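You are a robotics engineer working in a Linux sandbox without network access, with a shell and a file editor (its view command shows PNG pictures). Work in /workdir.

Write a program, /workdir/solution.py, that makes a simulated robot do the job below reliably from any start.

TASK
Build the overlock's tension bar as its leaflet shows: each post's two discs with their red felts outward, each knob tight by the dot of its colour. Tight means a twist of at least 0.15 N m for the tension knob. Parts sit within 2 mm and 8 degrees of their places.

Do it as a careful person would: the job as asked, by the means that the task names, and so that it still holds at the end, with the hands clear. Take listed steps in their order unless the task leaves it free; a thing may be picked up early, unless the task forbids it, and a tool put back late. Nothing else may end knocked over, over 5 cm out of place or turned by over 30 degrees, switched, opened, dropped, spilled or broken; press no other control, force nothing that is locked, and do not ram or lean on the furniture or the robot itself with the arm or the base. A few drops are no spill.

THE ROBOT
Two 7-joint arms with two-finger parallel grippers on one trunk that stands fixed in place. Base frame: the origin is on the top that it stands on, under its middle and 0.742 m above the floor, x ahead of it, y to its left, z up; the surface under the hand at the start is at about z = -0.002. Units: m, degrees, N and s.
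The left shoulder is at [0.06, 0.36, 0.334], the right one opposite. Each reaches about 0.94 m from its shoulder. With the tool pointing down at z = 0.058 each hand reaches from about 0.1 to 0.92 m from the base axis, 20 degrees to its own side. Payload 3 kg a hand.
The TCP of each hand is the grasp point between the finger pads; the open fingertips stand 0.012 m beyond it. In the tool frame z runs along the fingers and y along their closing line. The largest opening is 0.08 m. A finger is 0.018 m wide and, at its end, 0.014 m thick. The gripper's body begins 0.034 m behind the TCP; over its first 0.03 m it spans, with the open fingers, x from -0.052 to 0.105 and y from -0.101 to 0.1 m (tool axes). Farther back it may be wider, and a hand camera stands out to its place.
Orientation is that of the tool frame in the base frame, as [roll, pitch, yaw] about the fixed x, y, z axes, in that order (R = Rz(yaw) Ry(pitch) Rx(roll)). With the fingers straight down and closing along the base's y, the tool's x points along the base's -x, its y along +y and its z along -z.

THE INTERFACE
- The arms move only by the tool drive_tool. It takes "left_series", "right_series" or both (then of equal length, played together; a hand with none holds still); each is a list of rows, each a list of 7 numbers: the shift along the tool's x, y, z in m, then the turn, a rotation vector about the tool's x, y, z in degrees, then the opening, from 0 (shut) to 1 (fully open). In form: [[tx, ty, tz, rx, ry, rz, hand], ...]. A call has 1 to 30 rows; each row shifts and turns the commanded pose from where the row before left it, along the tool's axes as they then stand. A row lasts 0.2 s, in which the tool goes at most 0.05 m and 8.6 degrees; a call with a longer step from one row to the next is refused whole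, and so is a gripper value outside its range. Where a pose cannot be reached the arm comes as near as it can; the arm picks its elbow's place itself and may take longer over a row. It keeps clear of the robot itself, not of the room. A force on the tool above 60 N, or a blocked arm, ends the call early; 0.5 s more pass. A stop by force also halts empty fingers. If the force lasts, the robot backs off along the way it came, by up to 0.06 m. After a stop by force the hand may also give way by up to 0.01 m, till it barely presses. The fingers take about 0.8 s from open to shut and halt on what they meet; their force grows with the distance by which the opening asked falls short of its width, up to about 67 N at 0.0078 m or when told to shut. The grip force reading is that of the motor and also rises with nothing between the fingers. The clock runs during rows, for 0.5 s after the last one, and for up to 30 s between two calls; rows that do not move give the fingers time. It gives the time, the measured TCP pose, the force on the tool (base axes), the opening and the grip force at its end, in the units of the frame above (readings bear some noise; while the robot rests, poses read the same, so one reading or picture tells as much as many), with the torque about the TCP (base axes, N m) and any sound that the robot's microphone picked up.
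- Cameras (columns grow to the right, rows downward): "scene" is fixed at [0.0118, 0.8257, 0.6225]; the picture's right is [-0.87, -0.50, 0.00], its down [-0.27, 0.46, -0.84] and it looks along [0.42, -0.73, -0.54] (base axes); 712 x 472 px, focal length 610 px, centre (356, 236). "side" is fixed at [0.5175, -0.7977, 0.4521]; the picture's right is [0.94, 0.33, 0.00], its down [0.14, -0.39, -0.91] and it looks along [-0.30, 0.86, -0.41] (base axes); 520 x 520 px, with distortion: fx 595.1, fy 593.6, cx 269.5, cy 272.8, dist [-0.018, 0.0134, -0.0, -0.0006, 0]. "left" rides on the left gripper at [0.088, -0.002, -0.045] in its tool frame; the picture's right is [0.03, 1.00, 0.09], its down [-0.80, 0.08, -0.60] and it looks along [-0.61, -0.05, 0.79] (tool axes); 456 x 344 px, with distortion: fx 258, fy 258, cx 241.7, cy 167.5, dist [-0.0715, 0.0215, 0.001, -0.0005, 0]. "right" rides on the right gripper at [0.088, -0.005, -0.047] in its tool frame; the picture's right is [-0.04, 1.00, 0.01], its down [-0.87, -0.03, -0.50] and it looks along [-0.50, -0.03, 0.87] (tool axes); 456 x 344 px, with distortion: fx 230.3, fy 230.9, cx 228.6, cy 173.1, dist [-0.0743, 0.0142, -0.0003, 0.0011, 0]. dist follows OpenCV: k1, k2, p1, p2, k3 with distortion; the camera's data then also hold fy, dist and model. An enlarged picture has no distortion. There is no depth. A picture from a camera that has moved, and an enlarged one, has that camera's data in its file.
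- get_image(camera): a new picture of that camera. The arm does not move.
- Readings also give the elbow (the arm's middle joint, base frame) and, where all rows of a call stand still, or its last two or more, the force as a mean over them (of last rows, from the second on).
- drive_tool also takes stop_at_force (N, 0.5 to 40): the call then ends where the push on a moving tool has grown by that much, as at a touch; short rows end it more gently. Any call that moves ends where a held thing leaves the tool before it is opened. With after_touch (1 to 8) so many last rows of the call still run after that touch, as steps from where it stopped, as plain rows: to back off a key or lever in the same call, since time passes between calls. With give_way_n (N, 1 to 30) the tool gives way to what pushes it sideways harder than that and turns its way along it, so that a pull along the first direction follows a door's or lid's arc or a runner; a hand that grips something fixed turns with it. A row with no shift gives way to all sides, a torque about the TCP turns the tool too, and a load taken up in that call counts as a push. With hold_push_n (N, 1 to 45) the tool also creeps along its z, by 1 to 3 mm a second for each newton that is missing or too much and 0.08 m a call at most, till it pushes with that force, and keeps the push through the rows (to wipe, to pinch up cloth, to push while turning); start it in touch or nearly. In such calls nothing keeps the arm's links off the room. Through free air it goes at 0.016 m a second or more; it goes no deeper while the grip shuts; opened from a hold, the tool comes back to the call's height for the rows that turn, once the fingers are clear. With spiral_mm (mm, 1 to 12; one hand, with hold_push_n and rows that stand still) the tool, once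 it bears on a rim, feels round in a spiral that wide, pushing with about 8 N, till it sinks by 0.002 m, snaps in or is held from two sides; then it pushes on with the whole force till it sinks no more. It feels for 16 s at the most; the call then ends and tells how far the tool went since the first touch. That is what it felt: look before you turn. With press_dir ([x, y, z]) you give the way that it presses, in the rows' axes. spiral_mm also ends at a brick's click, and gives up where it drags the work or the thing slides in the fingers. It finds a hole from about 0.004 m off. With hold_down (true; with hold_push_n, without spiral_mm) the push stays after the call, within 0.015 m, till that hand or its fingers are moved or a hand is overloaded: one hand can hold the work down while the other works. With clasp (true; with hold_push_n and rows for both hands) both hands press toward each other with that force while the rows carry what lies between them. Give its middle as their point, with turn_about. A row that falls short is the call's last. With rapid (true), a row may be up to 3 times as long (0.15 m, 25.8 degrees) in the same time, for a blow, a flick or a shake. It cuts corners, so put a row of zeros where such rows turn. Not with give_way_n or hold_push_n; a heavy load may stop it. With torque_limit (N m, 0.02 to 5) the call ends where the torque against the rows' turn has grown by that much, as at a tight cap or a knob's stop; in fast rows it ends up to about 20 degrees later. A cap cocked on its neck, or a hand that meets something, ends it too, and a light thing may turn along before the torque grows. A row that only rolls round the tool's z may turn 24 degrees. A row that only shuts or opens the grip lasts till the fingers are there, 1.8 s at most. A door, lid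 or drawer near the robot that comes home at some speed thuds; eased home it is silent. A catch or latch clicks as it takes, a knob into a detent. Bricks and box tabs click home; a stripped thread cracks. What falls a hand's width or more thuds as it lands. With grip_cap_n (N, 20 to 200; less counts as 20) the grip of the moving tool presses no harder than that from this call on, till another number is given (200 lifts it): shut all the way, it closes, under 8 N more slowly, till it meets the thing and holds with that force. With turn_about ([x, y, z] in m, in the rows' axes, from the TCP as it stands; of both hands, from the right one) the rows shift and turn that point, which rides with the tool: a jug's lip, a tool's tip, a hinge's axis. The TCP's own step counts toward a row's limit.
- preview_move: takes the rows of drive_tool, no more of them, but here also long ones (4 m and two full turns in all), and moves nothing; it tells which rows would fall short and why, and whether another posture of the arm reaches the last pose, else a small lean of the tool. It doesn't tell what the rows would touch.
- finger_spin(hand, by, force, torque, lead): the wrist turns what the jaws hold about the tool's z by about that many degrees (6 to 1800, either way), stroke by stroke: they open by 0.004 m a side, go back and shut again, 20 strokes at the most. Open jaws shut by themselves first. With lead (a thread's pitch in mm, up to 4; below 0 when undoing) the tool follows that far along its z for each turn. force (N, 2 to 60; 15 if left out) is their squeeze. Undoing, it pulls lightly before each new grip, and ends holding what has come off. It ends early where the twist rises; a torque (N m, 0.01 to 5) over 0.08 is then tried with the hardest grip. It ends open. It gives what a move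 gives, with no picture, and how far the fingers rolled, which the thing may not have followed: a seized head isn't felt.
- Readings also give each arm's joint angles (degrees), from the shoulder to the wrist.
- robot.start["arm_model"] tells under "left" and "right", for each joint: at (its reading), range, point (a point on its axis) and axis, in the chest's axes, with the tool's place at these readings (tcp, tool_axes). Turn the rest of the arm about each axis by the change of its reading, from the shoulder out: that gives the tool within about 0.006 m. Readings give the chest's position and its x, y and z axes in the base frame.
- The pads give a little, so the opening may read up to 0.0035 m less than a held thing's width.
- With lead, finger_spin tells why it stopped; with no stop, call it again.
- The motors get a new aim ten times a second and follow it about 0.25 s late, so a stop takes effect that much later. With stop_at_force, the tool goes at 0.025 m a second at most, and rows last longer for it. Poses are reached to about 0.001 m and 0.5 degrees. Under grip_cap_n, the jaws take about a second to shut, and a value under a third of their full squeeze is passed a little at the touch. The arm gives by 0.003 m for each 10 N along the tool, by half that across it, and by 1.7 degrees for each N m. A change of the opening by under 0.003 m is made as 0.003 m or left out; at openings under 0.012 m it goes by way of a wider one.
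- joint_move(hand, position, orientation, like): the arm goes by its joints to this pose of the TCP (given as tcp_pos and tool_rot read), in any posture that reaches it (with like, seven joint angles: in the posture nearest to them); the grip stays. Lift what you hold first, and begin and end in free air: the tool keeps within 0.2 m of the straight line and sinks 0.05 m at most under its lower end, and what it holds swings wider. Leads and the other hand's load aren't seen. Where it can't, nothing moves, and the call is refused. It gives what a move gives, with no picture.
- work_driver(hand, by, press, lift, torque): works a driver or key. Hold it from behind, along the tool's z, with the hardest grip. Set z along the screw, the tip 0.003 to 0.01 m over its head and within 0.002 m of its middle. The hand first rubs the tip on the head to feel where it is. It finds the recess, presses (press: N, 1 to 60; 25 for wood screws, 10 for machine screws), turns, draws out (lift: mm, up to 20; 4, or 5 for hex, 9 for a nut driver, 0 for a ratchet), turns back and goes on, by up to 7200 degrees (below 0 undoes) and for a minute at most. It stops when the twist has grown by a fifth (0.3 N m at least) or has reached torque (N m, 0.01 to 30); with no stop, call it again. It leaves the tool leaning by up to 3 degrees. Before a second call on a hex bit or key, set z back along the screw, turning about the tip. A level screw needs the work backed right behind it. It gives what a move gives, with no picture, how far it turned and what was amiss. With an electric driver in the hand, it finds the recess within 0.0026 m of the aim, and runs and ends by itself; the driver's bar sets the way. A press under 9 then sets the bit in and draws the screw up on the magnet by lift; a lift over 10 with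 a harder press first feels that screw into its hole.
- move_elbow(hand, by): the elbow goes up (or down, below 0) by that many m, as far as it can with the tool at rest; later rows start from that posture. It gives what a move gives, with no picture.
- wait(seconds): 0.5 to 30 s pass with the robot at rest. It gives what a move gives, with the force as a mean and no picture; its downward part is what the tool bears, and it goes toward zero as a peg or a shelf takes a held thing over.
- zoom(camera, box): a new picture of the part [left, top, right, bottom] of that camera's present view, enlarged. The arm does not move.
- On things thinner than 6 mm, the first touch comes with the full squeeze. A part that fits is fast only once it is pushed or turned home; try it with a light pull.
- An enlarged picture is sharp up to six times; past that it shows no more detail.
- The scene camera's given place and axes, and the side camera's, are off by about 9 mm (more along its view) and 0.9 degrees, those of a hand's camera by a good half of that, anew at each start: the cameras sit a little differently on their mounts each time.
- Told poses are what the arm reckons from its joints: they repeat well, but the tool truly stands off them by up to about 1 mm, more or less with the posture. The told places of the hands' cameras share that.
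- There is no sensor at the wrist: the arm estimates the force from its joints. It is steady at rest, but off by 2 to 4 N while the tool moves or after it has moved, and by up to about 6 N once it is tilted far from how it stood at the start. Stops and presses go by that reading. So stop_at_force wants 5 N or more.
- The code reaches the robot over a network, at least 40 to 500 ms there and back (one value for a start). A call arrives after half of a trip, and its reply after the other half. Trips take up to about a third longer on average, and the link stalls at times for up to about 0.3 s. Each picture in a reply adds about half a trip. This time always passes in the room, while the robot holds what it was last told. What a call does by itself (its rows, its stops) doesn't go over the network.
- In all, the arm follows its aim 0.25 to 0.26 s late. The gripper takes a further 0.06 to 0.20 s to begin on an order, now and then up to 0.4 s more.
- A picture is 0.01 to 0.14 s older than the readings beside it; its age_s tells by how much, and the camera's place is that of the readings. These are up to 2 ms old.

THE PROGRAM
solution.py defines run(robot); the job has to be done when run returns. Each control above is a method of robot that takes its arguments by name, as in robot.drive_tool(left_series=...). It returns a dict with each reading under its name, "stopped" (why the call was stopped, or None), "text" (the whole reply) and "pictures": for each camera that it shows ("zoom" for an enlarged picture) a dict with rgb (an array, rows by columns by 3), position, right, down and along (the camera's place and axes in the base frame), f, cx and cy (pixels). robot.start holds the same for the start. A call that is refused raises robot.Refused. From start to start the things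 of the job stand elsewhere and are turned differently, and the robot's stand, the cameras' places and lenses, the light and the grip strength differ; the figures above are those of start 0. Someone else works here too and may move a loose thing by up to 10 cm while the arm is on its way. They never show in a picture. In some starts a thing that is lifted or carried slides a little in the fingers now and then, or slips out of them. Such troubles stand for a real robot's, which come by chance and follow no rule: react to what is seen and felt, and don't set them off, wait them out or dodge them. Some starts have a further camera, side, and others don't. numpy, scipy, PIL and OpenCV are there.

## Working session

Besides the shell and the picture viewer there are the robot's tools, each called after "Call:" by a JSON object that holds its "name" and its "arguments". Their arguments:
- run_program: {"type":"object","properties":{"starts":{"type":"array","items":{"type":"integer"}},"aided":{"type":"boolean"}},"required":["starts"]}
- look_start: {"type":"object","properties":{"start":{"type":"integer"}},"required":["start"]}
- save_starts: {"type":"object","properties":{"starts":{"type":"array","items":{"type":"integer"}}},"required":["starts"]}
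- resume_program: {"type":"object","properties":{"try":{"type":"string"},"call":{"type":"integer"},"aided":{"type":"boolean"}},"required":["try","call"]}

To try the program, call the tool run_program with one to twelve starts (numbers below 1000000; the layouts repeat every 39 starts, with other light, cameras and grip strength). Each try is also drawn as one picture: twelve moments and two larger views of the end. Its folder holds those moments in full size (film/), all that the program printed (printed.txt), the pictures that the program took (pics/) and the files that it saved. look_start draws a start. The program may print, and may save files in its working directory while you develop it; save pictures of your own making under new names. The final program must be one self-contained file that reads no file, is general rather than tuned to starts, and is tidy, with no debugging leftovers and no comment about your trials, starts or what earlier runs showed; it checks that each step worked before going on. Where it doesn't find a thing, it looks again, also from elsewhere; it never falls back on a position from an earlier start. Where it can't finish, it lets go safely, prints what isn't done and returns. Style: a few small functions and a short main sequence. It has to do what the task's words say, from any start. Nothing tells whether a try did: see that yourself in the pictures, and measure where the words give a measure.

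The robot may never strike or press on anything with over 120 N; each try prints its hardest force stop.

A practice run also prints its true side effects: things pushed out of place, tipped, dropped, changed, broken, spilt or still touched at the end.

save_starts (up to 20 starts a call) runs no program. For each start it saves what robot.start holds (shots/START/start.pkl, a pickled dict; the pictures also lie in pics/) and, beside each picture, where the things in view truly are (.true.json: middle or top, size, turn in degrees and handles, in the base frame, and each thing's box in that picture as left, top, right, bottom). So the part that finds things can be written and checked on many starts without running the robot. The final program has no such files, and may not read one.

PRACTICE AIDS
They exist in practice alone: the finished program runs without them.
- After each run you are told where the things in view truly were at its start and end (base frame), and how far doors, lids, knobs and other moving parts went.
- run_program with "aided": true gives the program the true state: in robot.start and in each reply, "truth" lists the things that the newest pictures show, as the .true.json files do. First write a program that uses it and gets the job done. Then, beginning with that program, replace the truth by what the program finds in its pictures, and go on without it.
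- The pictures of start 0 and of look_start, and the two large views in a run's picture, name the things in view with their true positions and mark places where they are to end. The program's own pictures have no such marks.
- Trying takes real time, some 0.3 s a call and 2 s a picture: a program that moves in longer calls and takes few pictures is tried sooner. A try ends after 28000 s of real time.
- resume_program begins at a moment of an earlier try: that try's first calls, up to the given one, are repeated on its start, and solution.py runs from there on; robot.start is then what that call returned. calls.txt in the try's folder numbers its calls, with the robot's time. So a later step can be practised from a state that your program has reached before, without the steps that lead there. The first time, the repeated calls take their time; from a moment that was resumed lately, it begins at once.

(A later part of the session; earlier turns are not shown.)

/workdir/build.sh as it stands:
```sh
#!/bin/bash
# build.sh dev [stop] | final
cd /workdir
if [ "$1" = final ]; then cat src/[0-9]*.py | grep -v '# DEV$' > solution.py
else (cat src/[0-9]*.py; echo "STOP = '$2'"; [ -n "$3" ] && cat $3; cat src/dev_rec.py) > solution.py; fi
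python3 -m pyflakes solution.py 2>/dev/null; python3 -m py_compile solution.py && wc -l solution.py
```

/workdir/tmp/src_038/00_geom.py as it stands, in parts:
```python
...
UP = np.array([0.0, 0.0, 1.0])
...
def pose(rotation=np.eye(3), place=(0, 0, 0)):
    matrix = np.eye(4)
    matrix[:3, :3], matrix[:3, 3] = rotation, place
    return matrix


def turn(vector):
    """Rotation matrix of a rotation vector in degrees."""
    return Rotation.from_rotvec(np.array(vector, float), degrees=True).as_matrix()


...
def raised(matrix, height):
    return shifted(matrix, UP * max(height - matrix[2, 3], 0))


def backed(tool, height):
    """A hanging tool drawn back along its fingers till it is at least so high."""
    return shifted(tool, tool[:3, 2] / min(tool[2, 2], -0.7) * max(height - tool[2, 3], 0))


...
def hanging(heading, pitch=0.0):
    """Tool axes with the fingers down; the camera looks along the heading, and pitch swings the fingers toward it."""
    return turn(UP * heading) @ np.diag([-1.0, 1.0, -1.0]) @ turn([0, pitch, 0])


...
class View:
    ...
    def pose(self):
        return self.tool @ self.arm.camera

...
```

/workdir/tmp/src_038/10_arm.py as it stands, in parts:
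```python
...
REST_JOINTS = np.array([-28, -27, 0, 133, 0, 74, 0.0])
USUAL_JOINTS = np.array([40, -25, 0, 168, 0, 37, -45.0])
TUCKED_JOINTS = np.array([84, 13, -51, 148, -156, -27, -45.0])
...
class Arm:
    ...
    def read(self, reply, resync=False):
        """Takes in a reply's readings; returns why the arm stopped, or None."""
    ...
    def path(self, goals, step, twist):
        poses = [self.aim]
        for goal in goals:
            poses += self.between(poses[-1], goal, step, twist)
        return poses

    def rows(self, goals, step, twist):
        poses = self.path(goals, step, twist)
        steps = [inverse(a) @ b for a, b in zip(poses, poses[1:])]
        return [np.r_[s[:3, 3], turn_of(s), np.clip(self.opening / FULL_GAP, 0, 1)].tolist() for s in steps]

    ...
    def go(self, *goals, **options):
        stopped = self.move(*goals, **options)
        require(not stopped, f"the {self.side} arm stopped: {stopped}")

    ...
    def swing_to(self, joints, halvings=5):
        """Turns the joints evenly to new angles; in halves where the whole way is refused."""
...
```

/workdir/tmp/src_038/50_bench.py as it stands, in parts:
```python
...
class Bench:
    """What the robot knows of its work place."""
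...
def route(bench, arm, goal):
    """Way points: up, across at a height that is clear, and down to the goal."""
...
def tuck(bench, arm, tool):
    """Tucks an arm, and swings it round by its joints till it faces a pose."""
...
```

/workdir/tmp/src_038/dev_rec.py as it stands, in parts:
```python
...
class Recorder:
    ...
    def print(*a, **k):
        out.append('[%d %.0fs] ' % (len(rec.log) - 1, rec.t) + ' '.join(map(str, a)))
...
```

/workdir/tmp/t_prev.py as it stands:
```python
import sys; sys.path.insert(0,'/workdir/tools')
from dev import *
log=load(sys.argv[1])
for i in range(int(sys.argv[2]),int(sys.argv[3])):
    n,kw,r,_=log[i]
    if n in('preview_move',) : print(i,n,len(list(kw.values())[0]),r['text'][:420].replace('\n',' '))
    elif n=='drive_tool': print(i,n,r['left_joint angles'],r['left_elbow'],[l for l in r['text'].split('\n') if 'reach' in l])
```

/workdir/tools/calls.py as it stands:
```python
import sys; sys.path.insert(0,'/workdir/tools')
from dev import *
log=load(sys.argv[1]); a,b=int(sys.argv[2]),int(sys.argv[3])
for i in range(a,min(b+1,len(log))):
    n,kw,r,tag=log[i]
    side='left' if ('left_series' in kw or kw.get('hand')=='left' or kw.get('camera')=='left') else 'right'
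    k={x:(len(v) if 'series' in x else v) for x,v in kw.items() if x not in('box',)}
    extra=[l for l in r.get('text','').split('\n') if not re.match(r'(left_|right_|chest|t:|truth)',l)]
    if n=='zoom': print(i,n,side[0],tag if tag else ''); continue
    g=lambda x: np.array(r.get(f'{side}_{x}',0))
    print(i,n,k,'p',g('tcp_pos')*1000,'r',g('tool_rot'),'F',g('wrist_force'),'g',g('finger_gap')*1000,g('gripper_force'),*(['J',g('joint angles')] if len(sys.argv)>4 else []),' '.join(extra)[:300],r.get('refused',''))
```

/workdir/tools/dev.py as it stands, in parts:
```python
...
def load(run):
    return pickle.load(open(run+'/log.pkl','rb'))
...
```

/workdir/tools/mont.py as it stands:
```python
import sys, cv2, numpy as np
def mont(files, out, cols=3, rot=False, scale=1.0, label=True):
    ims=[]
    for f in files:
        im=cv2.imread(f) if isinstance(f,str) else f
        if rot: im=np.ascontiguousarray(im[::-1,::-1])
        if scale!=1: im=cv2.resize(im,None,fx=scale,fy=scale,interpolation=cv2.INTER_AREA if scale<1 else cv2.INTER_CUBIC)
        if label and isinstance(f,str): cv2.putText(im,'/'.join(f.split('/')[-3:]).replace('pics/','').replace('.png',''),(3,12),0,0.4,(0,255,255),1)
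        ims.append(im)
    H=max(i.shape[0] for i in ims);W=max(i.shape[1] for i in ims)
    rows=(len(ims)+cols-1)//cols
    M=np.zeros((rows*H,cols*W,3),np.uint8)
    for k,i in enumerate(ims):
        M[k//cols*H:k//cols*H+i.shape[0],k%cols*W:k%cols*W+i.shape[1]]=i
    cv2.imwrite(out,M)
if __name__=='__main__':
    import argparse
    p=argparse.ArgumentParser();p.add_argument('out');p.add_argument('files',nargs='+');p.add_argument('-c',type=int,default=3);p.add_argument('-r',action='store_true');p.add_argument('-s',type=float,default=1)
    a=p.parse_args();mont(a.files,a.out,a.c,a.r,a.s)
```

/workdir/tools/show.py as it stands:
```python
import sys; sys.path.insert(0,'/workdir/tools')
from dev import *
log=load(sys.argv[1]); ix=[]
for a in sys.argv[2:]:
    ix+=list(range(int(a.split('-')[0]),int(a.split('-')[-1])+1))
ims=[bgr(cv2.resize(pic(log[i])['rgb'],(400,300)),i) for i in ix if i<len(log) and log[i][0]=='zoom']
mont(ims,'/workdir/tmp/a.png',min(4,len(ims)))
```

View /workdir/tmp/a.png

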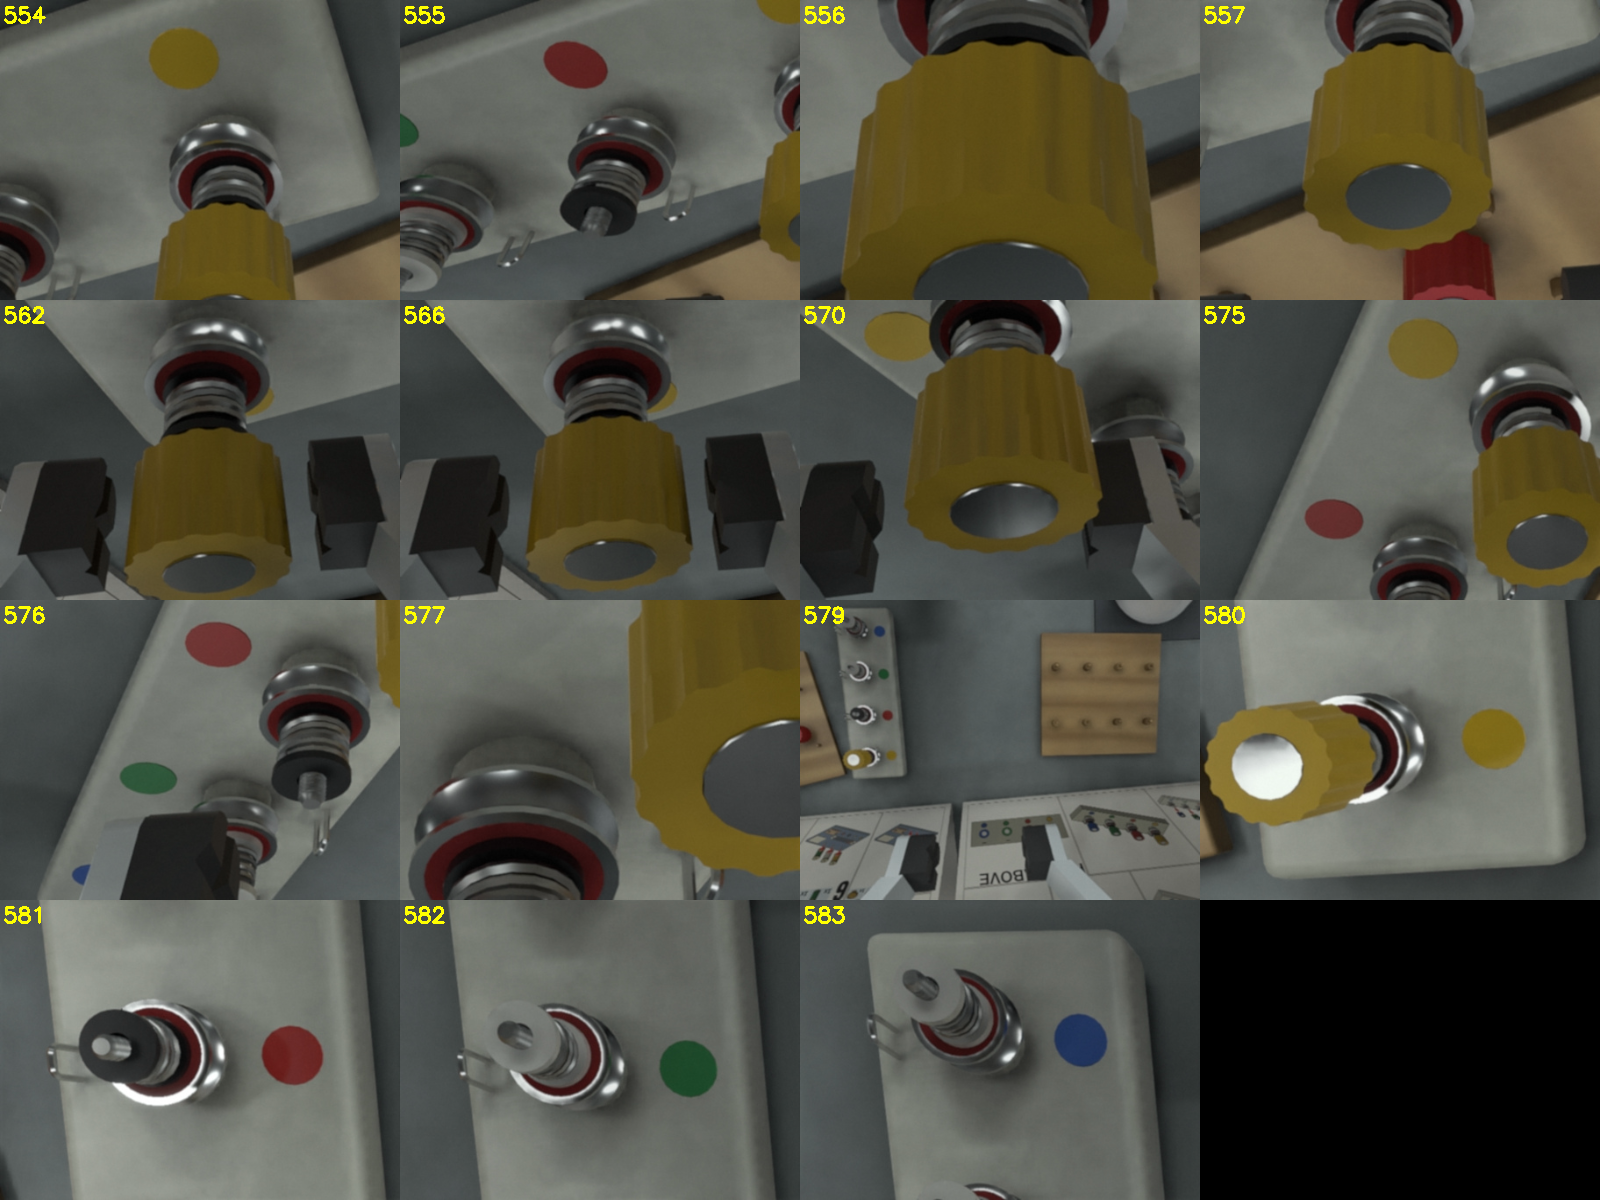

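```bash
cd /workdir && awk '{n=substr($1,2)+0} n>=345 && n<=490' runs/038_start86/out.txt | sed 's/  */ /g; s/the commanded pose now.*\(\[.*\] \[.*\]\)/\1/' | cut -c1-210; python3 tmp/t_prev.py runs/038_start86 368 373 | cut -c1-220;  python3 tmp/t_prev.py runs/038_start86 432 435 | cut -c1-220; python3 tools/show.py runs/038_start86 349-366 420-429
```

```text
[346 394s] held [-0.15 0.1 3.41] ax [0.1 0. ] 0.89 on bar [31.11 -0.01 37.69] ax [ 0. -0.3]
[347 396s] stop: stopped in row 7 (left hand): the force on the tool changed by as much as was asked; [217.8 79.2 41.6] [ 63.1 10.6 -2. 167.6 0.3 1.7 -111.6]
[347 396s] down [ 0.1 -0.34 5.15]
[350 399s] on post disc [ 0.21 0.28 13.99] ax [-0. 0.1] 0.86
[350 399s] MOUNT disc 3 felt
[352 406s] option right cost 27.9 (best 27.9) reach 0.67 lean 30 room -3.2 [ 0.6997 79.6255 0.0199 150. ]
[355 414s] seen disc [181.8 330.32 15.2 ] ax [ 0.3 -0.1] 0.93
[357 417s] seen disc [181.56 330.26 14.77] ax [ 0.2 -0.1] 0.91
[357 417s] part [181.28 330.58 14.66] ax [ 0.3 -0.2] TRUE tension disc 180 [-1.7 0.6 -0.3]
[358 418s] stop: out of reach [184. 328.5 46.1] [ 40.7 58.1 40. 95.3 -6. 31.7 -80.7]
[358 418s] creep 14 [ 0.03 -0.53 12.07]
[358 418s] the upper disc on the blue post: something keeps the fingers from it
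[360 422s] MOUNT disc 3 felt
[361 422s] option right cost 29.1 (best 29.1) reach 0.67 lean 30 room -3.1 [ 0.7 79.7994 0.02 150. ]
[363 423s] seen disc [181.41 330.26 14.89] ax [ 0.5 -0.1] 0.94
[365 425s] seen disc [181.65 330.06 14.82] ax [ 0.2 -0.1] 0.91
[365 425s] part [181.06 330.48 14.64] ax [ 0.5 -0.2] TRUE tension disc 180 [-1.9 0.5 -0.4]
[366 427s] stop: out of reach [184.4 328.7 42.4] [ 40.4 58.7 40.2 95.3 -6.8 31. -80.7]
[366 427s] creep 14 [ 0.66 -0.23 8.4 ]
[366 427s] the upper disc on the blue post: something keeps the fingers from it
[368 430s] stop: out of reach [184.2 328.9 44.7] [ 40.3 58.6 40.4 95.2 -6.9 31.5 -81. ]
[368 430s] MOUNT disc 3 felt
[368 430s] the upper disc on the blue post: no hand can get there
[370 434s] MOUNT disc 3 felt
[375 445s] spot disc felt [183.35 329.89 15.08] ax [0.3 0.3] 0.96 TRUE tension disc 180 [ 0.3 -0.1 0.1]
[387 454s] spot disc felt [183.47 330.26 14.87] ax [ 0.2 -0. ] 0.95 TRUE tension disc 180 [ 0.5 0.3 -0.1]
[401 471s] spot white spring spri [ 258.3 -142.59 15.73] ax [-0.2 -0.3] 0.84 TRUE looper spring 0 [0.3 0.4 3.7]
[402 471s] spot red knob knob [440.62 -96.92 4.27] ax [0.1 0.4] 0.90 TRUE tension knob 0 [-0.4 0.1 -1.7]
[410 483s] spot black spring spri [ 360.24 -247.71 10.52] ax [-0. 0.1] 0.88 TRUE needle spring 0 [-0.8 0.3 -1.5]
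[411 483s] spot spring spri [ 262.36 -204.46 15.13] ax [0.1 0.2] 0.89 TRUE looper spring 0 [-0.6 -0.5 3.1]
[412 483s] spot blue knob knob [ 305.72 -198.85 8.54] ax [ 0.5 -0.1] 0.91 TRUE none
[413 483s] spot yellow knob knob [ 434.85 -239.76 9.09] ax [ 0.7 -0.3] 0.91 TRUE tension knob 0 [-0.1 0.2 -4.9]
[414 483s] spot black spring spri [ 262.92 -285.75 11.15] ax [0.2 0. ] 0.89 TRUE needle spring 0 [-1.1 0.3 -0.9]
[415 483s] spot green knob knob [ 423.63 -283.27 11.75] ax [-0.1 -0.4] 0.92 TRUE tension knob 0 [-0.4 0.7 -2.2]
[423 488s] option right cost 29.6 (best 29.6) reach 0.67 lean 30 room -2.7 [ 0.6997 79.6226 0.0204 150. ]
[425 499s] seen disc [181.89 329.87 14.65] ax [ 0.4 -0.1] 0.94
[427 501s] seen disc [181.62 330.05 14.51] ax [ 0.2 -0.1] 0.91
[427 501s] part [181.79 329.94 14.58] ax [ 0.3 -0.1] TRUE tension disc 180 [-1.2 -0.1 -0.4]
[428 503s] creep 14 [ 0.32 0.21 -0.75]
[429 506s] creep 0 [ 0.32 0.21 13.35]
[429 506s] the upper disc on the blue post: something keeps the fingers from it
[431 508s] stop: out of reach [184.8 328.6 33.3] [ 37. 62.9 44.2 94.2 -16. 31.8 -75.5]
[431 508s] MOUNT disc 3 felt
[436 519s] spot disc felt [183.13 330.08 14.78] ax [0.4 0.3] 0.96 TRUE tension disc 180 [ 0.1 0.1 -0.2]
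[449 528s] spot disc felt [183.42 330.13 14.86] ax [0.4 0.1] 0.95 TRUE tension disc 180 [ 0.4 0.1 -0.1]
[463 545s] spot white spring spri [ 258.27 -142.37 15.6 ] ax [-0.1 -0.2] 0.85 TRUE looper spring 0 [0.3 0.6 3.6]
[464 545s] spot red knob knob [440.7 -96.78 3.97] ax [0.3 0.3] 0.90 TRUE tension knob 0 [-0.3 0.2 -2. ]
[472 557s] spot spring spri [ 262.73 -204.62 15.3 ] ax [0.1 0.2] 0.89 TRUE looper spring 0 [-0.3 -0.6 3.3]
[473 557s] spot black spring spri [ 360.55 -247.86 10.77] ax [-0.1 0.1] 0.87 TRUE needle spring 0 [-0.5 0.1 -1.2]
[474 557s] spot blue knob knob [ 306.1 -199.13 8.76] ax [0.7 0.1] 0.92 TRUE none
[475 557s] spot yellow knob knob [ 435.23 -240.1 9.51] ax [ 0.6 -0.3] 0.92 TRUE tension knob 0 [ 0.2 -0.1 -4.5]
[476 557s] spot black spring spri [ 263.28 -285.96 11.29] ax [0.2 0. ] 0.88 TRUE needle spring 0 [-0.7 0. -0.7]
[477 557s] spot green knob knob [ 424.12 -283.67 11.36] ax [-0.1 -0.4] 0.93 TRUE tension knob 0 [ 0.1 0.3 -2.6]
[486 562s] the upper disc on the blue post: no hand can get there
[488 569s] MOUNT disc 3 felt
368 drive_tool [-8.8, -28.3, -16.2, 133.0, -7.9, 74.6, 7.1] [-0.022, 0.371, 0.6499] ["right hand out of reach, approached as far as the arm can: row 1 (row 1: the arm would meet the robot's body; short by 0.007 m and 0.0
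369 drive_tool [-8.8, -28.3, -16.2, 133.0, -7.9, 74.6, 7.1] [-0.022, 0.371, 0.6499] []
370 drive_tool [-8.8, -28.3, -16.2, 133.0, -7.9, 74.6, 7.1] [-0.022, 0.371, 0.6499] []
371 drive_tool [-8.8, -28.3, -16.2, 133.0, -7.8, 74.6, 7.1] [-0.022, 0.371, 0.6499] []
372 drive_tool [-8.8, -28.3, -16.2, 133.0, -7.9, 74.6, 7.1] [-0.022, 0.371, 0.6499] []
432 drive_tool [-7.7, -28.5, -16.9, 133.1, -8.4, 74.5, 7.6] [-0.024, 0.3729, 0.649] []
433 drive_tool [-7.7, -28.5, -16.9, 133.1, -8.4, 74.5, 7.6] [-0.024, 0.3729, 0.649] []
434 drive_tool [3.1, -23.5, -9.2, 146.8, -5.5, 84.2, -2.3] [0.0088, 0.376, 0.656] []
```

View /workdir/runs/038_start86/film.png

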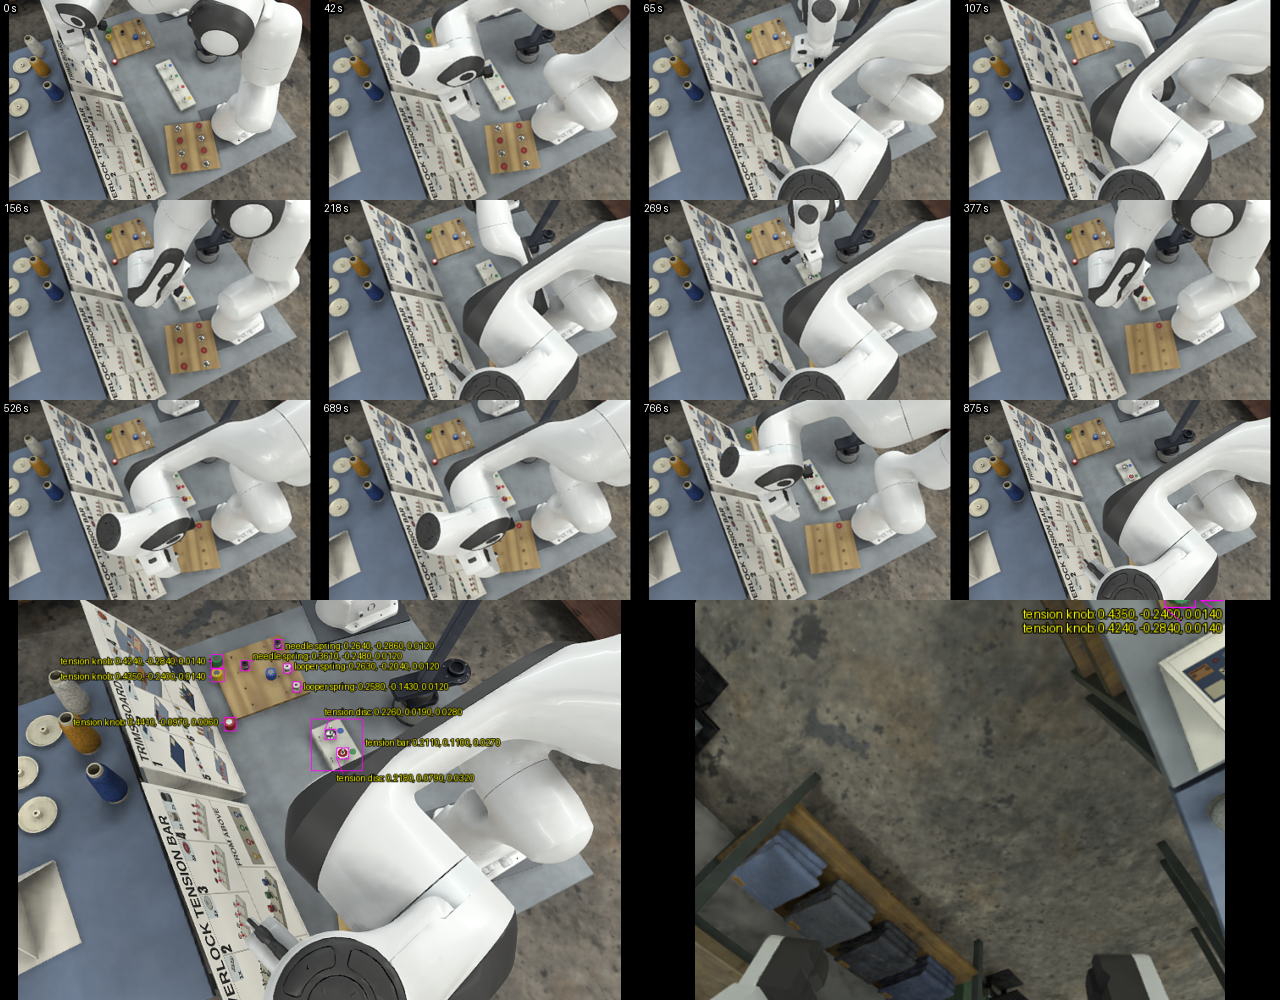

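```bash
cd /workdir && for r in 033_start8 033_start47; do grep -B4 "part \[ *18[0-9]\.[0-9]* *3[23]" runs/$r/out.txt | grep "option\|part" | cut -c1-150; done; grep -B4 "part \[ *19[0-9]\.[0-9]* *3[78]" runs/038_start86/out.txt | grep "option\|part" | cut -c1-150; python3 - <<'EOF'
import sys; sys.path.insert(0,'/workdir/tools')
from dev import *
import json
R=[]
for s in sorted(glob.glob('shots/*'),key=lambda s:int(s.split('/')[1])):
    st=pickle.load(open(s+'/start.pkl','rb'))
    B=[np.add(st['chest position'],st['arm_model'][k]['point'][0]) for k in('left','right')]
    f=glob.glob(s+'/pics/*scene*.true.json'); T=json.load(open(f[0])); T=T if isinstance(T,list) else T.get('things',T)
    d=min((np.linalg.norm(np.array(t['centre'][:2])-b[:2]),t['centre'][:2]) for t in T for b in B if 'centre' in t)
    print(s,B[0][:2],B[1][:2],'%.3f'%d[0],d[1])
for r in sorted(glob.glob('runs/038*')):
    st=load(r)[0][2]; print(r,[np.add(st['chest position'],st['arm_model'][k]['point'][0])[:2] for k in('left',)])
EOF
```

```text
[312 470s]   option right cost 23.2 (best 23.2) reach 0.67 lean 30 room -2.6 [  0.7005  79.6457   0.0207 150.    ]
[317 483s]    part [184.63 330.06  16.43] ax [-0.3  0.1] TRUE tension disc 180 [1.6 0.1 1.4]
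[326 442s]   option right cost 23.1 (best 23.1) reach 0.67 lean 30 room -2.6 [  0.7001  79.6003   0.0202 150.    ]
[331 453s]    part [182.95 329.77  14.53] ax [-0.3 -0.2] TRUE tension disc 180 [-0.  -0.2 -0.5]
[185 206s]   option right cost 10.5 (best 10.5) reach 0.77 lean 20 room 3.2 [  0.7531  79.6047   0.0187 180.    ]
[189 212s]    part [193.03 380.89  14.43] ax [0.9 0. ] TRUE tension disc 0 [-1.  -0.1 -0.6]
shots/0 [0.06 0.36] [ 0.06 -0.36] 0.177 [0.234, 0.327]
shots/1 [0.06 0.36] [ 0.06 -0.36] 0.184 [0.238, 0.312]
shots/2 [0.06 0.36] [ 0.06 -0.36] 0.154 [0.198, 0.292]
shots/3 [0.06 0.36] [ 0.06 -0.36] 0.189 [0.226, 0.269]
shots/4 [0.06 0.36] [ 0.06 -0.36] 0.202 [0.261, 0.339]
shots/5 [0.06 0.36] [ 0.06 -0.36] 0.200 [0.252, 0.414]
shots/6 [0.06 0.36] [ 0.06 -0.36] 0.214 [0.271, -0.395]
shots/7 [0.06 0.36] [ 0.06 -0.36] 0.143 [0.196, 0.316]
shots/8 [0.06 0.36] [ 0.06 -0.36] 0.127 [0.183, 0.33]
shots/9 [0.06 0.36] [ 0.06 -0.36] 0.232 [0.292, 0.362]
shots/10 [0.06 0.36] [ 0.06 -0.36] 0.244 [0.258, -0.217]
shots/11 [0.06 0.36] [ 0.06 -0.36] 0.247 [0.307, 0.365]
shots/12 [0.06 0.36] [ 0.06 -0.36] 0.187 [0.226, -0.273]
shots/13 [0.06 0.36] [ 0.06 -0.36] 0.163 [0.223, 0.36]
shots/14 [0.06 0.36] [ 0.06 -0.36] 0.144 [0.203, 0.346]
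shots/15 [0.06 0.36] [ 0.06 -0.36] 0.244 [0.302, -0.33]
shots/16 [0.06 0.36] [ 0.06 -0.36] 0.167 [0.227, 0.373]
shots/17 [0.06 0.36] [ 0.06 -0.36] 0.172 [0.229, -0.33]
shots/18 [0.06 0.36] [ 0.06 -0.36] 0.224 [0.284, -0.35]
shots/19 [0.06 0.36] [ 0.06 -0.36] 0.146 [0.184, -0.283]
shots/39 [0.06 0.36] [ 0.06 -0.36] 0.177 [0.234, 0.327]
shots/41 [0.06 0.36] [ 0.06 -0.36] 0.154 [0.198, 0.292]
shots/47 [0.06 0.36] [ 0.06 -0.36] 0.127 [0.183, 0.33]
shots/58 [0.06 0.36] [ 0.06 -0.36] 0.146 [0.184, -0.283]
shots/78 [0.06 0.36] [ 0.06 -0.36] 0.177 [0.234, 0.327]
shots/80 [0.06 0.36] [ 0.06 -0.36] 0.154 [0.198, 0.292]
shots/86 [0.06 0.36] [ 0.06 -0.36] 0.127 [0.183, 0.33]
shots/97 [0.06 0.36] [ 0.06 -0.36] 0.146 [0.184, -0.283]
shots/117 [0.06 0.36] [ 0.06 -0.36] 0.177 [0.234, 0.327]
runs/038_start40 [array([0.06, 0.36])]
runs/038_start42 [array([0.06, 0.36])]
runs/038_start44 [array([0.06, 0.36])]
runs/038_start45 [array([0.06, 0.36])]
runs/038_start48 [array([0.06, 0.36])]
runs/038_start52 [array([0.06, 0.36])]
runs/038_start53 [array([0.06, 0.36])]
runs/038_start56 [array([0.06, 0.36])]
runs/038_start57 [array([0.06, 0.36])]
runs/038_start78 [array([0.06, 0.36])]
runs/038_start80 [array([0.06, 0.36])]
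runs/038_start86 [array([0.06, 0.36])]
```

```bash
cd /workdir && python3 - <<'EOF'
import sys; sys.path.insert(0,'/workdir/tools')
from dev import *
log=load('runs/038_start86')
for i in (358,366,416,417,418,419,420,421,422,423,429,431):
    r=log[i][2]; print(i,log[i][0],r.get('right_wrist_force'),[l[:230] for l in r['text'].split('\n') if 'short' in l or 'stopp' in l])
EOF
cat > tmp/exp_near.py <<'EOF'
def run(robot):
    bench = Bench(robot)
    for arm in bench.arms:
        arm.opening = 0.035
        arm.go(raised(arm.aim, arm.rest[2, 3]), arm.rest)
    left, right = bench.arms
    def why(arm, *goals):
        plans = (arm.rows(goals, 0.03 * c, 10 * c) for c in itertools.count(1, 0.25))
        t = robot.preview_move(**{f"{arm.side}_series": next(r for r in plans if len(r) <= 30)})["text"]
        return '#' if 'fall short' not in t else 'b' if "robot's body" in t else 'o' if 'other arm' in t else 's' if 'itself' in t else 'j' if 'joint' in t else '?'
    for arm, J in ((right, USUAL_JOINTS), (left, TUCKED_JOINTS)):
        arm.swing_to(USUAL_JOINTS); arm.swing_to(J)
        for b in (-40, -14, 15):
            if arm is left: tuck(bench, arm, pose(hanging(b + 180), left.base + turn(UP * b) @ [0.2, 0, 0.02]))
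            for lean in (0, 10, 20, 30):
                out = ''
                for dh in (-15, 0, 15):
                    for d in (0.11, 0.12, 0.125, 0.13, 0.135, 0.14, 0.15):
                        tool = pose(hanging(b + 180 + dh, -lean), left.base + turn(UP * b) @ [d, 0, 0.02])
                        out += why(arm, backed(arm.aim, 0.115), backed(tool, 0.115), tool) if arm is right else why(arm, *route(bench, arm, tool))
                    out += ' '
                print(arm.side, b, lean, out)
        if arm is right: arm.swing_to(REST_JOINTS)
    print("DONE")
EOF
./build.sh dev x tmp/exp_near.py
```

```text
358 drive_tool [-0.3, -0.2, 1.3] ["right hand out of reach, approached as far as the arm can: row 2 (row 2: the arm would meet the robot's body; short by 0.003 m and 0.0 degrees)"]
366 drive_tool [-1.7, 0.2, -1.3] ["right hand out of reach, approached as far as the arm can: row 4 (row 4: the arm would meet the robot's body; short by 0.003 m and 0.0 degrees)"]
416 zoom None []
417 drive_tool [0.0, 0.3, -1.0] []
418 zoom None []
419 zoom None []
420 zoom None []
421 zoom None []
422 zoom None []
423 preview_move None []
429 drive_tool [1.3, 0.2, 0.1] []
431 drive_tool [1.3, 0.2, 0.2] ["right hand out of reach, approached as far as the arm can: row 1 (row 1: the arm would meet the robot's body; short by 0.01 m and 0.0 degrees)"]
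1464 solution.py
```

Call:
{"name": "run_program", "arguments": {"starts": [86], "aided": true}}

```text
start 86: the program ran to its end; ended at 80 s after 519 calls; force stops 0; side effects: none; picture: runs/039_start86/film.png
truly, at the start (base frame, m): tension bar middle [0.211, 0.11, 0.027], turned -82.0 degrees; tension disc middle [0.216, 0.483, 0.015], turned 68.0 degrees; tension disc middle [0.303, 0.465, 0.015], turned -105.0 degrees; needle spring middle [0.264, -0.286, 0.012], turned -75.0 degrees; tension disc middle [0.293, 0.414, 0.015], turned 83.0 degrees; tension disc middle [0.205, 0.432, 0.015], turned 94.0 degrees; needle spring middle [0.361, -0.248, 0.012], turned 161.0 degrees; tension disc middle [0.194, 0.381, 0.015], turned -110.0 degrees; tension disc middle [0.282, 0.363, 0.015], turned 83.0 degrees; looper spring middle [0.263, -0.204, 0.012], turned 105.0 degrees; tension disc middle [0.271, 0.311, 0.015], turned -128.0 degrees; tension disc middle [0.183, 0.33, 0.015], turned 69.0 degrees; looper spring middle [0.258, -0.143, 0.012], turned 63.0 degrees; tension knob middle [0.435, -0.24, 0.014], turned 141.0 degrees; tension knob middle [0.441, -0.097, 0.006], turned -89.0 degrees; tension knob middle [0.424, -0.284, 0.014], turned 87.0 degrees
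truly, at the end (base frame, m): tension bar middle [0.211, 0.11, 0.027], turned -82.0 degrees; tension disc middle [0.216, 0.483, 0.015], turned 68.0 degrees; tension disc middle [0.303, 0.465, 0.015], turned -105.0 degrees; needle spring middle [0.264, -0.286, 0.012], turned -75.0 degrees; tension disc middle [0.293, 0.414, 0.015], turned 83.0 degrees; tension disc middle [0.205, 0.432, 0.015], turned 94.0 degrees; needle spring middle [0.361, -0.248, 0.012], turned 161.0 degrees; tension disc middle [0.194, 0.381, 0.015], turned -110.0 degrees; tension disc middle [0.282, 0.363, 0.015], turned 83.0 degrees; looper spring middle [0.263, -0.204, 0.012], turned 105.0 degrees; tension disc middle [0.271, 0.311, 0.015], turned -128.0 degrees; tension disc middle [0.183, 0.33, 0.015], turned 69.0 degrees; looper spring middle [0.258, -0.143, 0.012], turned 63.0 degrees; tension knob middle [0.435, -0.24, 0.014], turned 141.0 degrees; tension knob middle [0.441, -0.097, 0.006], turned -89.0 degrees; tension knob middle [0.424, -0.284, 0.014], turned 87.0 degrees
real 121 s [519 72s] DONE
```

```bash
cd /workdir && cut -d' ' -f3- runs/039_start86/out.txt
```

```text
right -40 0 oooobbb oooobbb oooobbb 
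right -40 10 bbbbbb# bbbbbb# bbbbbb# 
right -40 20 bbbbb## bbbbb## bbbbb## 
right -40 30 bbb#### bbb#### bbb#### 
right -14 0 ooooooo ooooooo ooooooo 
right -14 10 bbbbbb# obbbbb# obbbbb# 
right -14 20 bbbbb## bbbb### bbbbb## 
right -14 30 bbb#### bb##### bbb#### 
right 15 0 ooooooo ooooooo ooooooo 
right 15 10 oooooo# ooooooo ooooooo 
right 15 20 bbbb### bo????? ??????? 
right 15 30 bb###?? ??????? ??????? 
   tucked left [  85.8   13.5  -53.7  148.2 -154.4  -27.2  -30.5]
left -40 0 bbbbbbb bbbbbbb bbbbbbb 
left -40 10 jjjjjjj jjjjjjj jjjjjjj 
left -40 20 jjjjjjj jjjjjjj jjjjjjj 
left -40 30 jjjjjjj jjjjjjj jjjjjjj 
   tucked left [  56.7   12.8  -49.9  147.9 -156.8  -27.   -27.8]
left -14 0 bbbbbbb bbbbbbb bbbbbbb 
left -14 10 jjjjjjj jjjjjjj jjjjjjj 
left -14 20 jjjjjjj jjjjjjj jjjjjjj 
left -14 30 jjjjjjj jjjjjjj jjjjjjj 
   tucked left [  28.3   12.8  -50.9  148.1 -156.   -26.9  -28.7]
left 15 0 bbbbbbb bbbbbbb bbbbbbb 
left 15 10 jjjjjjj jjjjjjj jjjjjjj 
left 15 20 jjjjjjj jjjjjjj jjjjjjj 
left 15 30 jjjjjjj jjjjjjj jjjjjjj 
DONE
```

```bash
cd /workdir && awk '{n=substr($1,2)+0} n>=222 && n<=285' runs/038_start57/out.txt | grep -v "creep [1-9]" | sed 's/  */ /g; s/the force on the tool changed.*\(\[.*\] \[.*\]\)/\1/' | cut -c1-150; echo; grep -B7 -A5 "passed its limit" runs/038_start80/out.txt | sed 's/  */ /g' | cut -c1-250;  python3 tools/show.py runs/038_start57 226-251
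```

```text
[223 340s] creep 0 [ 0.69 -0.38 -0.42]
[224 342s] gap 24.8 [ 58.1 57.5 15.5 78.8 -18.2 46.5 -40.5]
[226 345s] held [ 0.22 -0.14 3.02] ax [1.6 0.3] 0.90 on bar [ -40.44 -257.25 24.35] ax [-0.5 1.2]
[227 345s] option right cost 6.2 (best 6.2) reach 0.44 lean 2 room 0.7 [ 0.4339 71.6959 0.0355 95.1027]
[231 349s] bar [ 1.3627 -0.0876 -2.4121] [290.12 60.34 20.03] ax [ 0.1 -0.2] yaw -174.6 0.89
[237 356s] bar seen right [289.79 59.83 20.05] ax [-0. 0.] 0.85
[237 356s] the lower disc on the blue post: the bar is no longer where it was
[238 361s] MOUNT disc 3 dome
[239 361s] option right cost 7.3 (best 7.3) reach 0.44 lean 2 room 0.7 [ 0.4337 71.5732 0.0331 140.3051]
[243 367s] bar [0.7824 0.6047 0.3442] [290.44 60.68 20.12] ax [ 0.2 -0.2] yaw -174.6 0.95
[244 367s] held [ 0.13 -0.06 3.07] ax [ 1.6 -0. ] 0.88 on bar [92.47 -0.2 57.45] ax [-0.4 -0.5]
[247 373s] held [ 0.2 -0.08 3.02] ax [1.6 0.2] 0.90 on bar [93. -0.04 45.2 ] ax [ 0.2 -0.1]
[249 378s] stop: stopped in row 5 (right hand): [198.1 52.6 62.3] [ 55. 16.1 13.9 147.8 -18.1 18. -54.4]
[250 378s] held [ 0.43 -0.07 2.83] ax [ 4.1 -0.7] 0.87 on bar [92.39 -0.44 39.1 ] ax [-2.2 1. ]
[251 380s] stop: stopped in row 2 (right hand): [198.2 52.8 62.3] [ 54.9 16.2 13.9 147.8 -18.2 18.1 -54.3]
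[251 380s] down [ 0.49 0.84 28.4 ]
[251 380s] poke failed 0
[255 385s] held [ 0.15 -0.08 2.99] ax [ 4.3 -0.8] 0.82 on bar [92.9 -0.12 44.54] ax [-0.2 -0. ]
[257 388s] settle [0.2 0.33 2.24]
[258 390s] settle [-0.7 0.03 2.24]
[259 391s] settle [-0. -0.17 2.14]
[260 393s] stop: stopped in row 5 (right hand): [197.9 51.8 62.4] [ 57.7 15.9 11.4 147.6 -23.4 18.9 -49.5]
[261 393s] held [ 0.6 -0.09 2.66] ax [ 4. -0.8] 0.89 on bar [92.42 0.5 39.41] ax [ 0.2 -0.3]
[262 395s] stop: stopped in row 2 (right hand): [197.7 51.7 62.2] [ 57.6 16. 11.5 147.6 -23.5 18.9 -49.3]
[262 395s] down [ 0.1 -0.27 28.34]
[262 395s] poke failed 0
[266 400s] held [ 0.12 -0.05 2.89] ax [ 5.3 -1. ] 0.79 on bar [92.01 0.54 45.23] ax [-1. 1.1]
[268 404s] settle [-0.63 -0.03 1.54]
[269 405s] settle [0.17 0.37 1.24]
[270 406s] settle [0.17 0.37 1.34]
[271 408s] settle [-0.13 -0.53 1.04]
[272 409s] stop: stopped in row 3 (right hand): [198.2 50.6 62.2] [ 58.7 15.9 10.4 147.5 -25.8 19.4 -47.2]
[273 409s] held [ 0.39 -0.12 2.63] ax [ 5.7 -1.1] 0.86 on bar [92.31 1.58 39.23] ax [-0.2 0.2]
[274 412s] stop: stopped in row 2 (right hand): [198.4 50.6 62.1] [ 58.6 15.9 10.5 147.4 -25.8 19.4 -47.1]
[274 412s] down [-0.13 -0.63 28.34]
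[274 412s] poke failed -1.2
[278 416s] held [-0.05 -0.11 2.82] ax [ 7.1 -1. ] 0.78 on bar [94.79 -1.23 45.1 ] ax [-1.2 1.2]
[280 421s] settle [-0.02 -0.26 1. ]
[282 422s] held [ 0.71 -0.11 2.28] ax [ 6.6 -1.2] 0.90 on bar [93.41 -0.19 38.93] ax [-0.1 -0.4]
[283 426s] down [-0.22 -0.06 -0.1 ]

[128 150s] creep 2 [-0.2 0.49 -0.12]
[129 151s] settle [ 0.4 -0.01 1.78]
[130 153s] settle [ 0.4 -0.01 1.78]
[131 154s] settle [-0.1 0.99 0.78]
[132 155s] settle [-0.1 -0.81 0.88]
[134 157s] held [-0.89 -0.02 2.63] ax [ 1.3 -0.4] 0.86 on bar [-92.99 0.07 37.27] ax [ 0.1 -0.4]
[135 160s] down [-0. -0.01 -0.12]
[136 161s] stop: stopped in row 2 (right hand): the force on the tool passed its limit at 60 N (the readings are from after the stop); the commanded pose is now the me [172.2 82.8 28.6] [ 60.3 24.3 12. 142.3 -18.6 15.6 24. ]
[138 163s] on post disc [-0.37 -0.81 9.81] ax [-0.4 -0.5] 0.78
[138 163s] MOUNT disc 1 dome
[139 163s] option right cost 0.6 (best 0.6) reach 0.34 lean 0 room 12.9 [ 0.341 20.5685 0.0164 60. ]
[141 167s] seen disc [ 379.46 -240.2 12.77] ax [-0.1 -0.4] 0.91
[143 170s] seen disc [ 379.4 -240.3 12.59] ax [ 0.2 -0. ] 0.88
```

View /workdir/tmp/a.png

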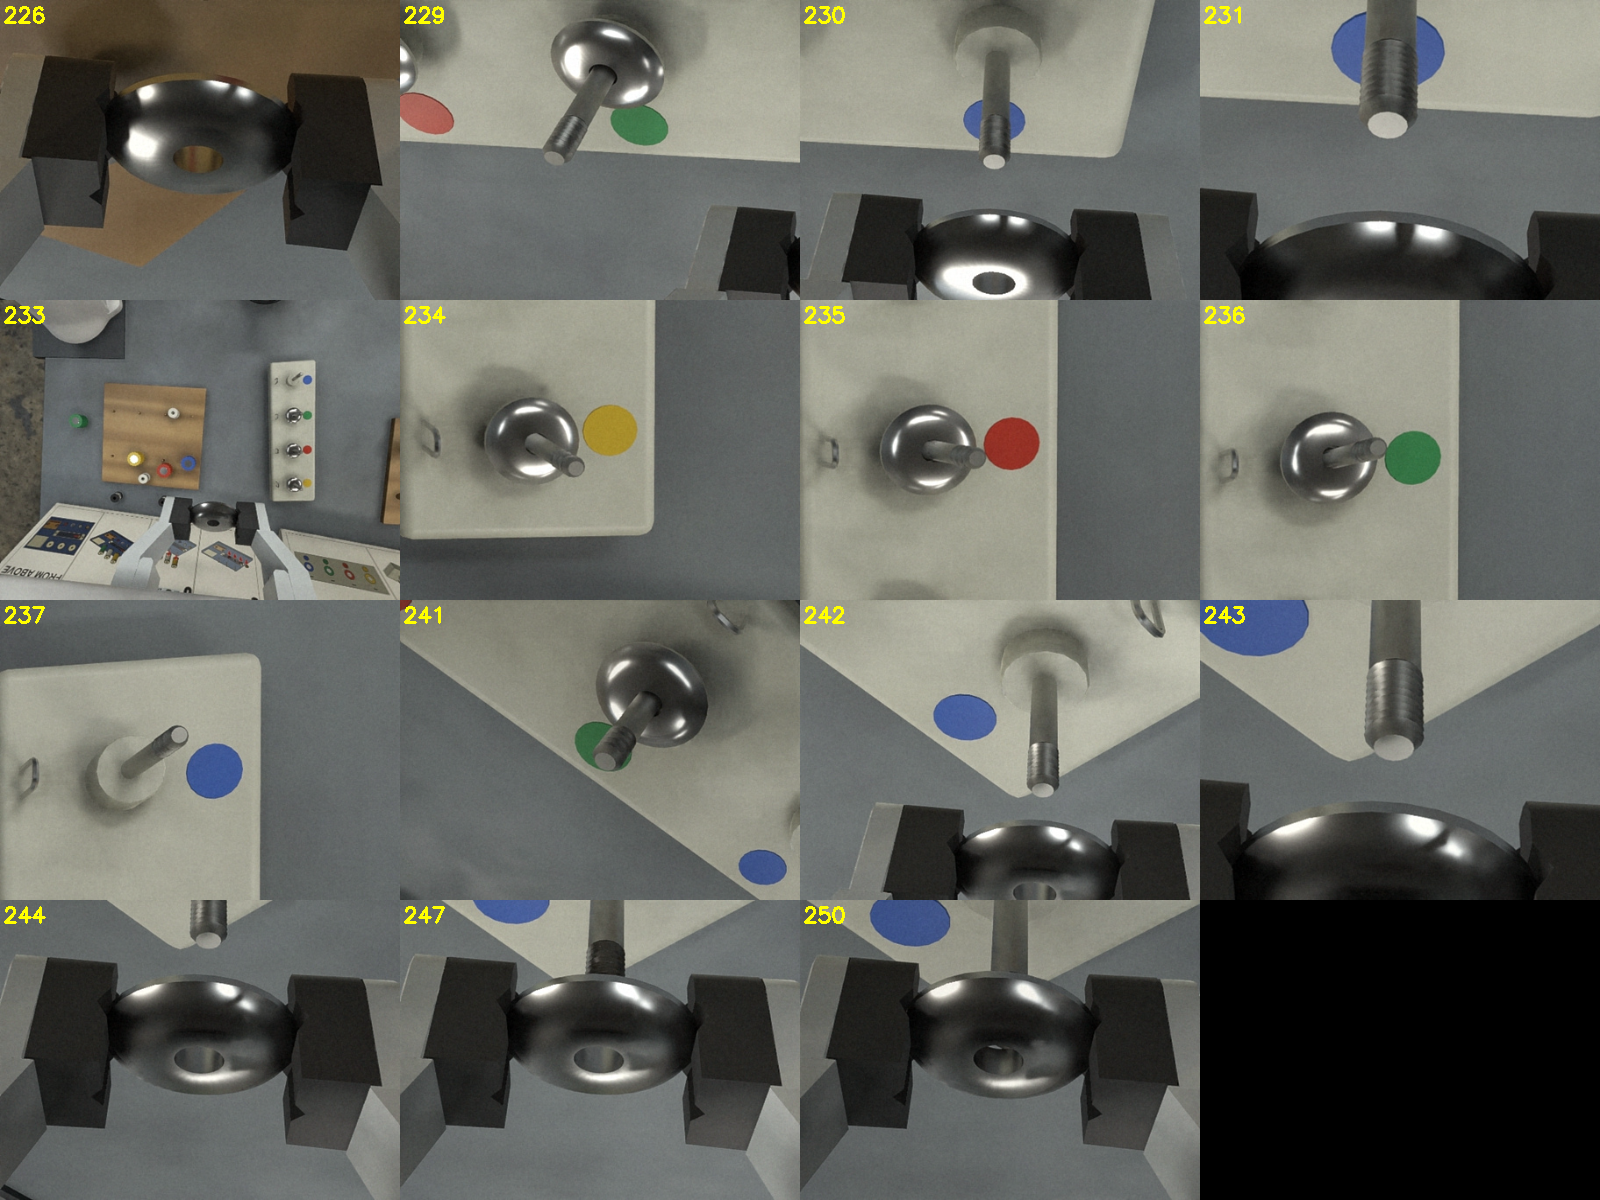

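```bash
cd /workdir && python3 tools/calls.py runs/038_start80 133 138 | cut -c1-200; awk '{n=substr($1,2)+0} n>=118 && n<=127' runs/038_start80/out.txt | cut -c1-150; python3 tools/show.py runs/038_start80 121-124 138; python3 - <<'EOF'
import sys; sys.path.insert(0,'/workdir/tools')
from dev import *
for r in sorted(glob.glob('runs/038*')):
    log=load(r); L=open(r+'/out.txt').read().split('\n'); dome=False; out=[]
    for l in L:
        if 'MOUNT' in l: dome='dome' in l
        if dome and ' down ' in l:
            i=int(l[1:].split()[0]); side='left' if 'left_series' in log[i][1] else 'right'
            if float(l.replace(']',' ').split()[-1])<10: out.append('%.0f/%.0f'%(log[i][2][side+'_wrist_force'][2],log[i+1][2][side+'_wrist_force'][2]))
    print(r,*out)
EOF
```

```text
133 drive_tool {'right_series': 4, 'stop_at_force': 6} p [172.5  82.9  55.7] r [-179.8   -0.9 -114.7] F [2.1 5.4 1.8] g 25.3 49.0 right joints allow a turn about the tool's z of: [140.0, -260.0] 
134 zoom r 
135 drive_tool {'right_series': 8, 'stop_at_force': 7} p [172.6  83.1  28.6] r [-179.8   -1.  -114.7] F [-0.3  0.5  2.3] g 25.3 49.2 right joints allow a turn about the tool's z of: [150.0, -270.0] 
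136 drive_tool {'right_series': 2} p [172.2  82.8  28.6] r [-179.9   -1.  -114.7] F [-0.1  2.   0.8] g 35.2 0.1 right joints allow a turn about the tool's z of: [150.0, -270.0] stops so far: 1, the ha
137 drive_tool {'right_series': 5} p [171.7  82.6  78. ] r [-179.8   -1.  -114.7] F [ 0.1  1.7 -0.6] g 35.2 0.0 right joints allow a turn about the tool's z of: [140.0, -260.0] stops so far: 1, the ha
138 zoom r 
[118 139s]    held [-0.73 -0.03  2.5 ] ax [ 1.4 -0.4] 0.94 on bar [ 116.83 -192.51   27.29] ax [ 0.2 -1.3]
[119 139s]   option right cost 7.4 (best 7.4) reach 0.46 lean 1 room 0.4 [ 0.4573 75.792   0.0284 65.348 ]
[123 143s]    bar [ 0.1999 -0.1747 -0.1291] [264.56  67.94  15.86] ax [-0.1 -0.1] yaw -9.7 0.88
[124 143s]    held [-0.86 -0.04  2.57] ax [1.7 0.2] 0.83 on bar [-92.83   0.33  59.32] ax [-0.6  0.1]
[125 147s]    creep 9 [0.5  0.11 0.22]
[126 148s]    creep 5 [-0.2  -0.39  0.22]
[127 148s]    held [-0.59 -0.02  2.43] ax [ 1.  -0.3] 0.90 on bar [-93.21  -0.67  45.67] ax [0.4 0.4]
runs/038_start40 1/1 2/2 1/2 3/3
runs/038_start42 -2/-2 1/-0 0/0 -1/-2
runs/038_start44 1/1 1/1 0/0 0/0
runs/038_start45 1/2 1/1 1/1 2/2
runs/038_start48 2/2 1/1 0/0 -0/-0
runs/038_start52 -0/-0 -1/-1 1/1 0/0
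runs/038_start53 2/2 1/1 1/2 -1/0
runs/038_start56 2/2 2/2 1/1 1/1
runs/038_start57 1/1 0/0 2/2 2/2
runs/038_start78 -0/-0 0/0 -1/-1 0/0
runs/038_start80 2/1 1/1 2/0 1/1
runs/038_start86 1/-0 2/2 -0/-1 -2/-2
```

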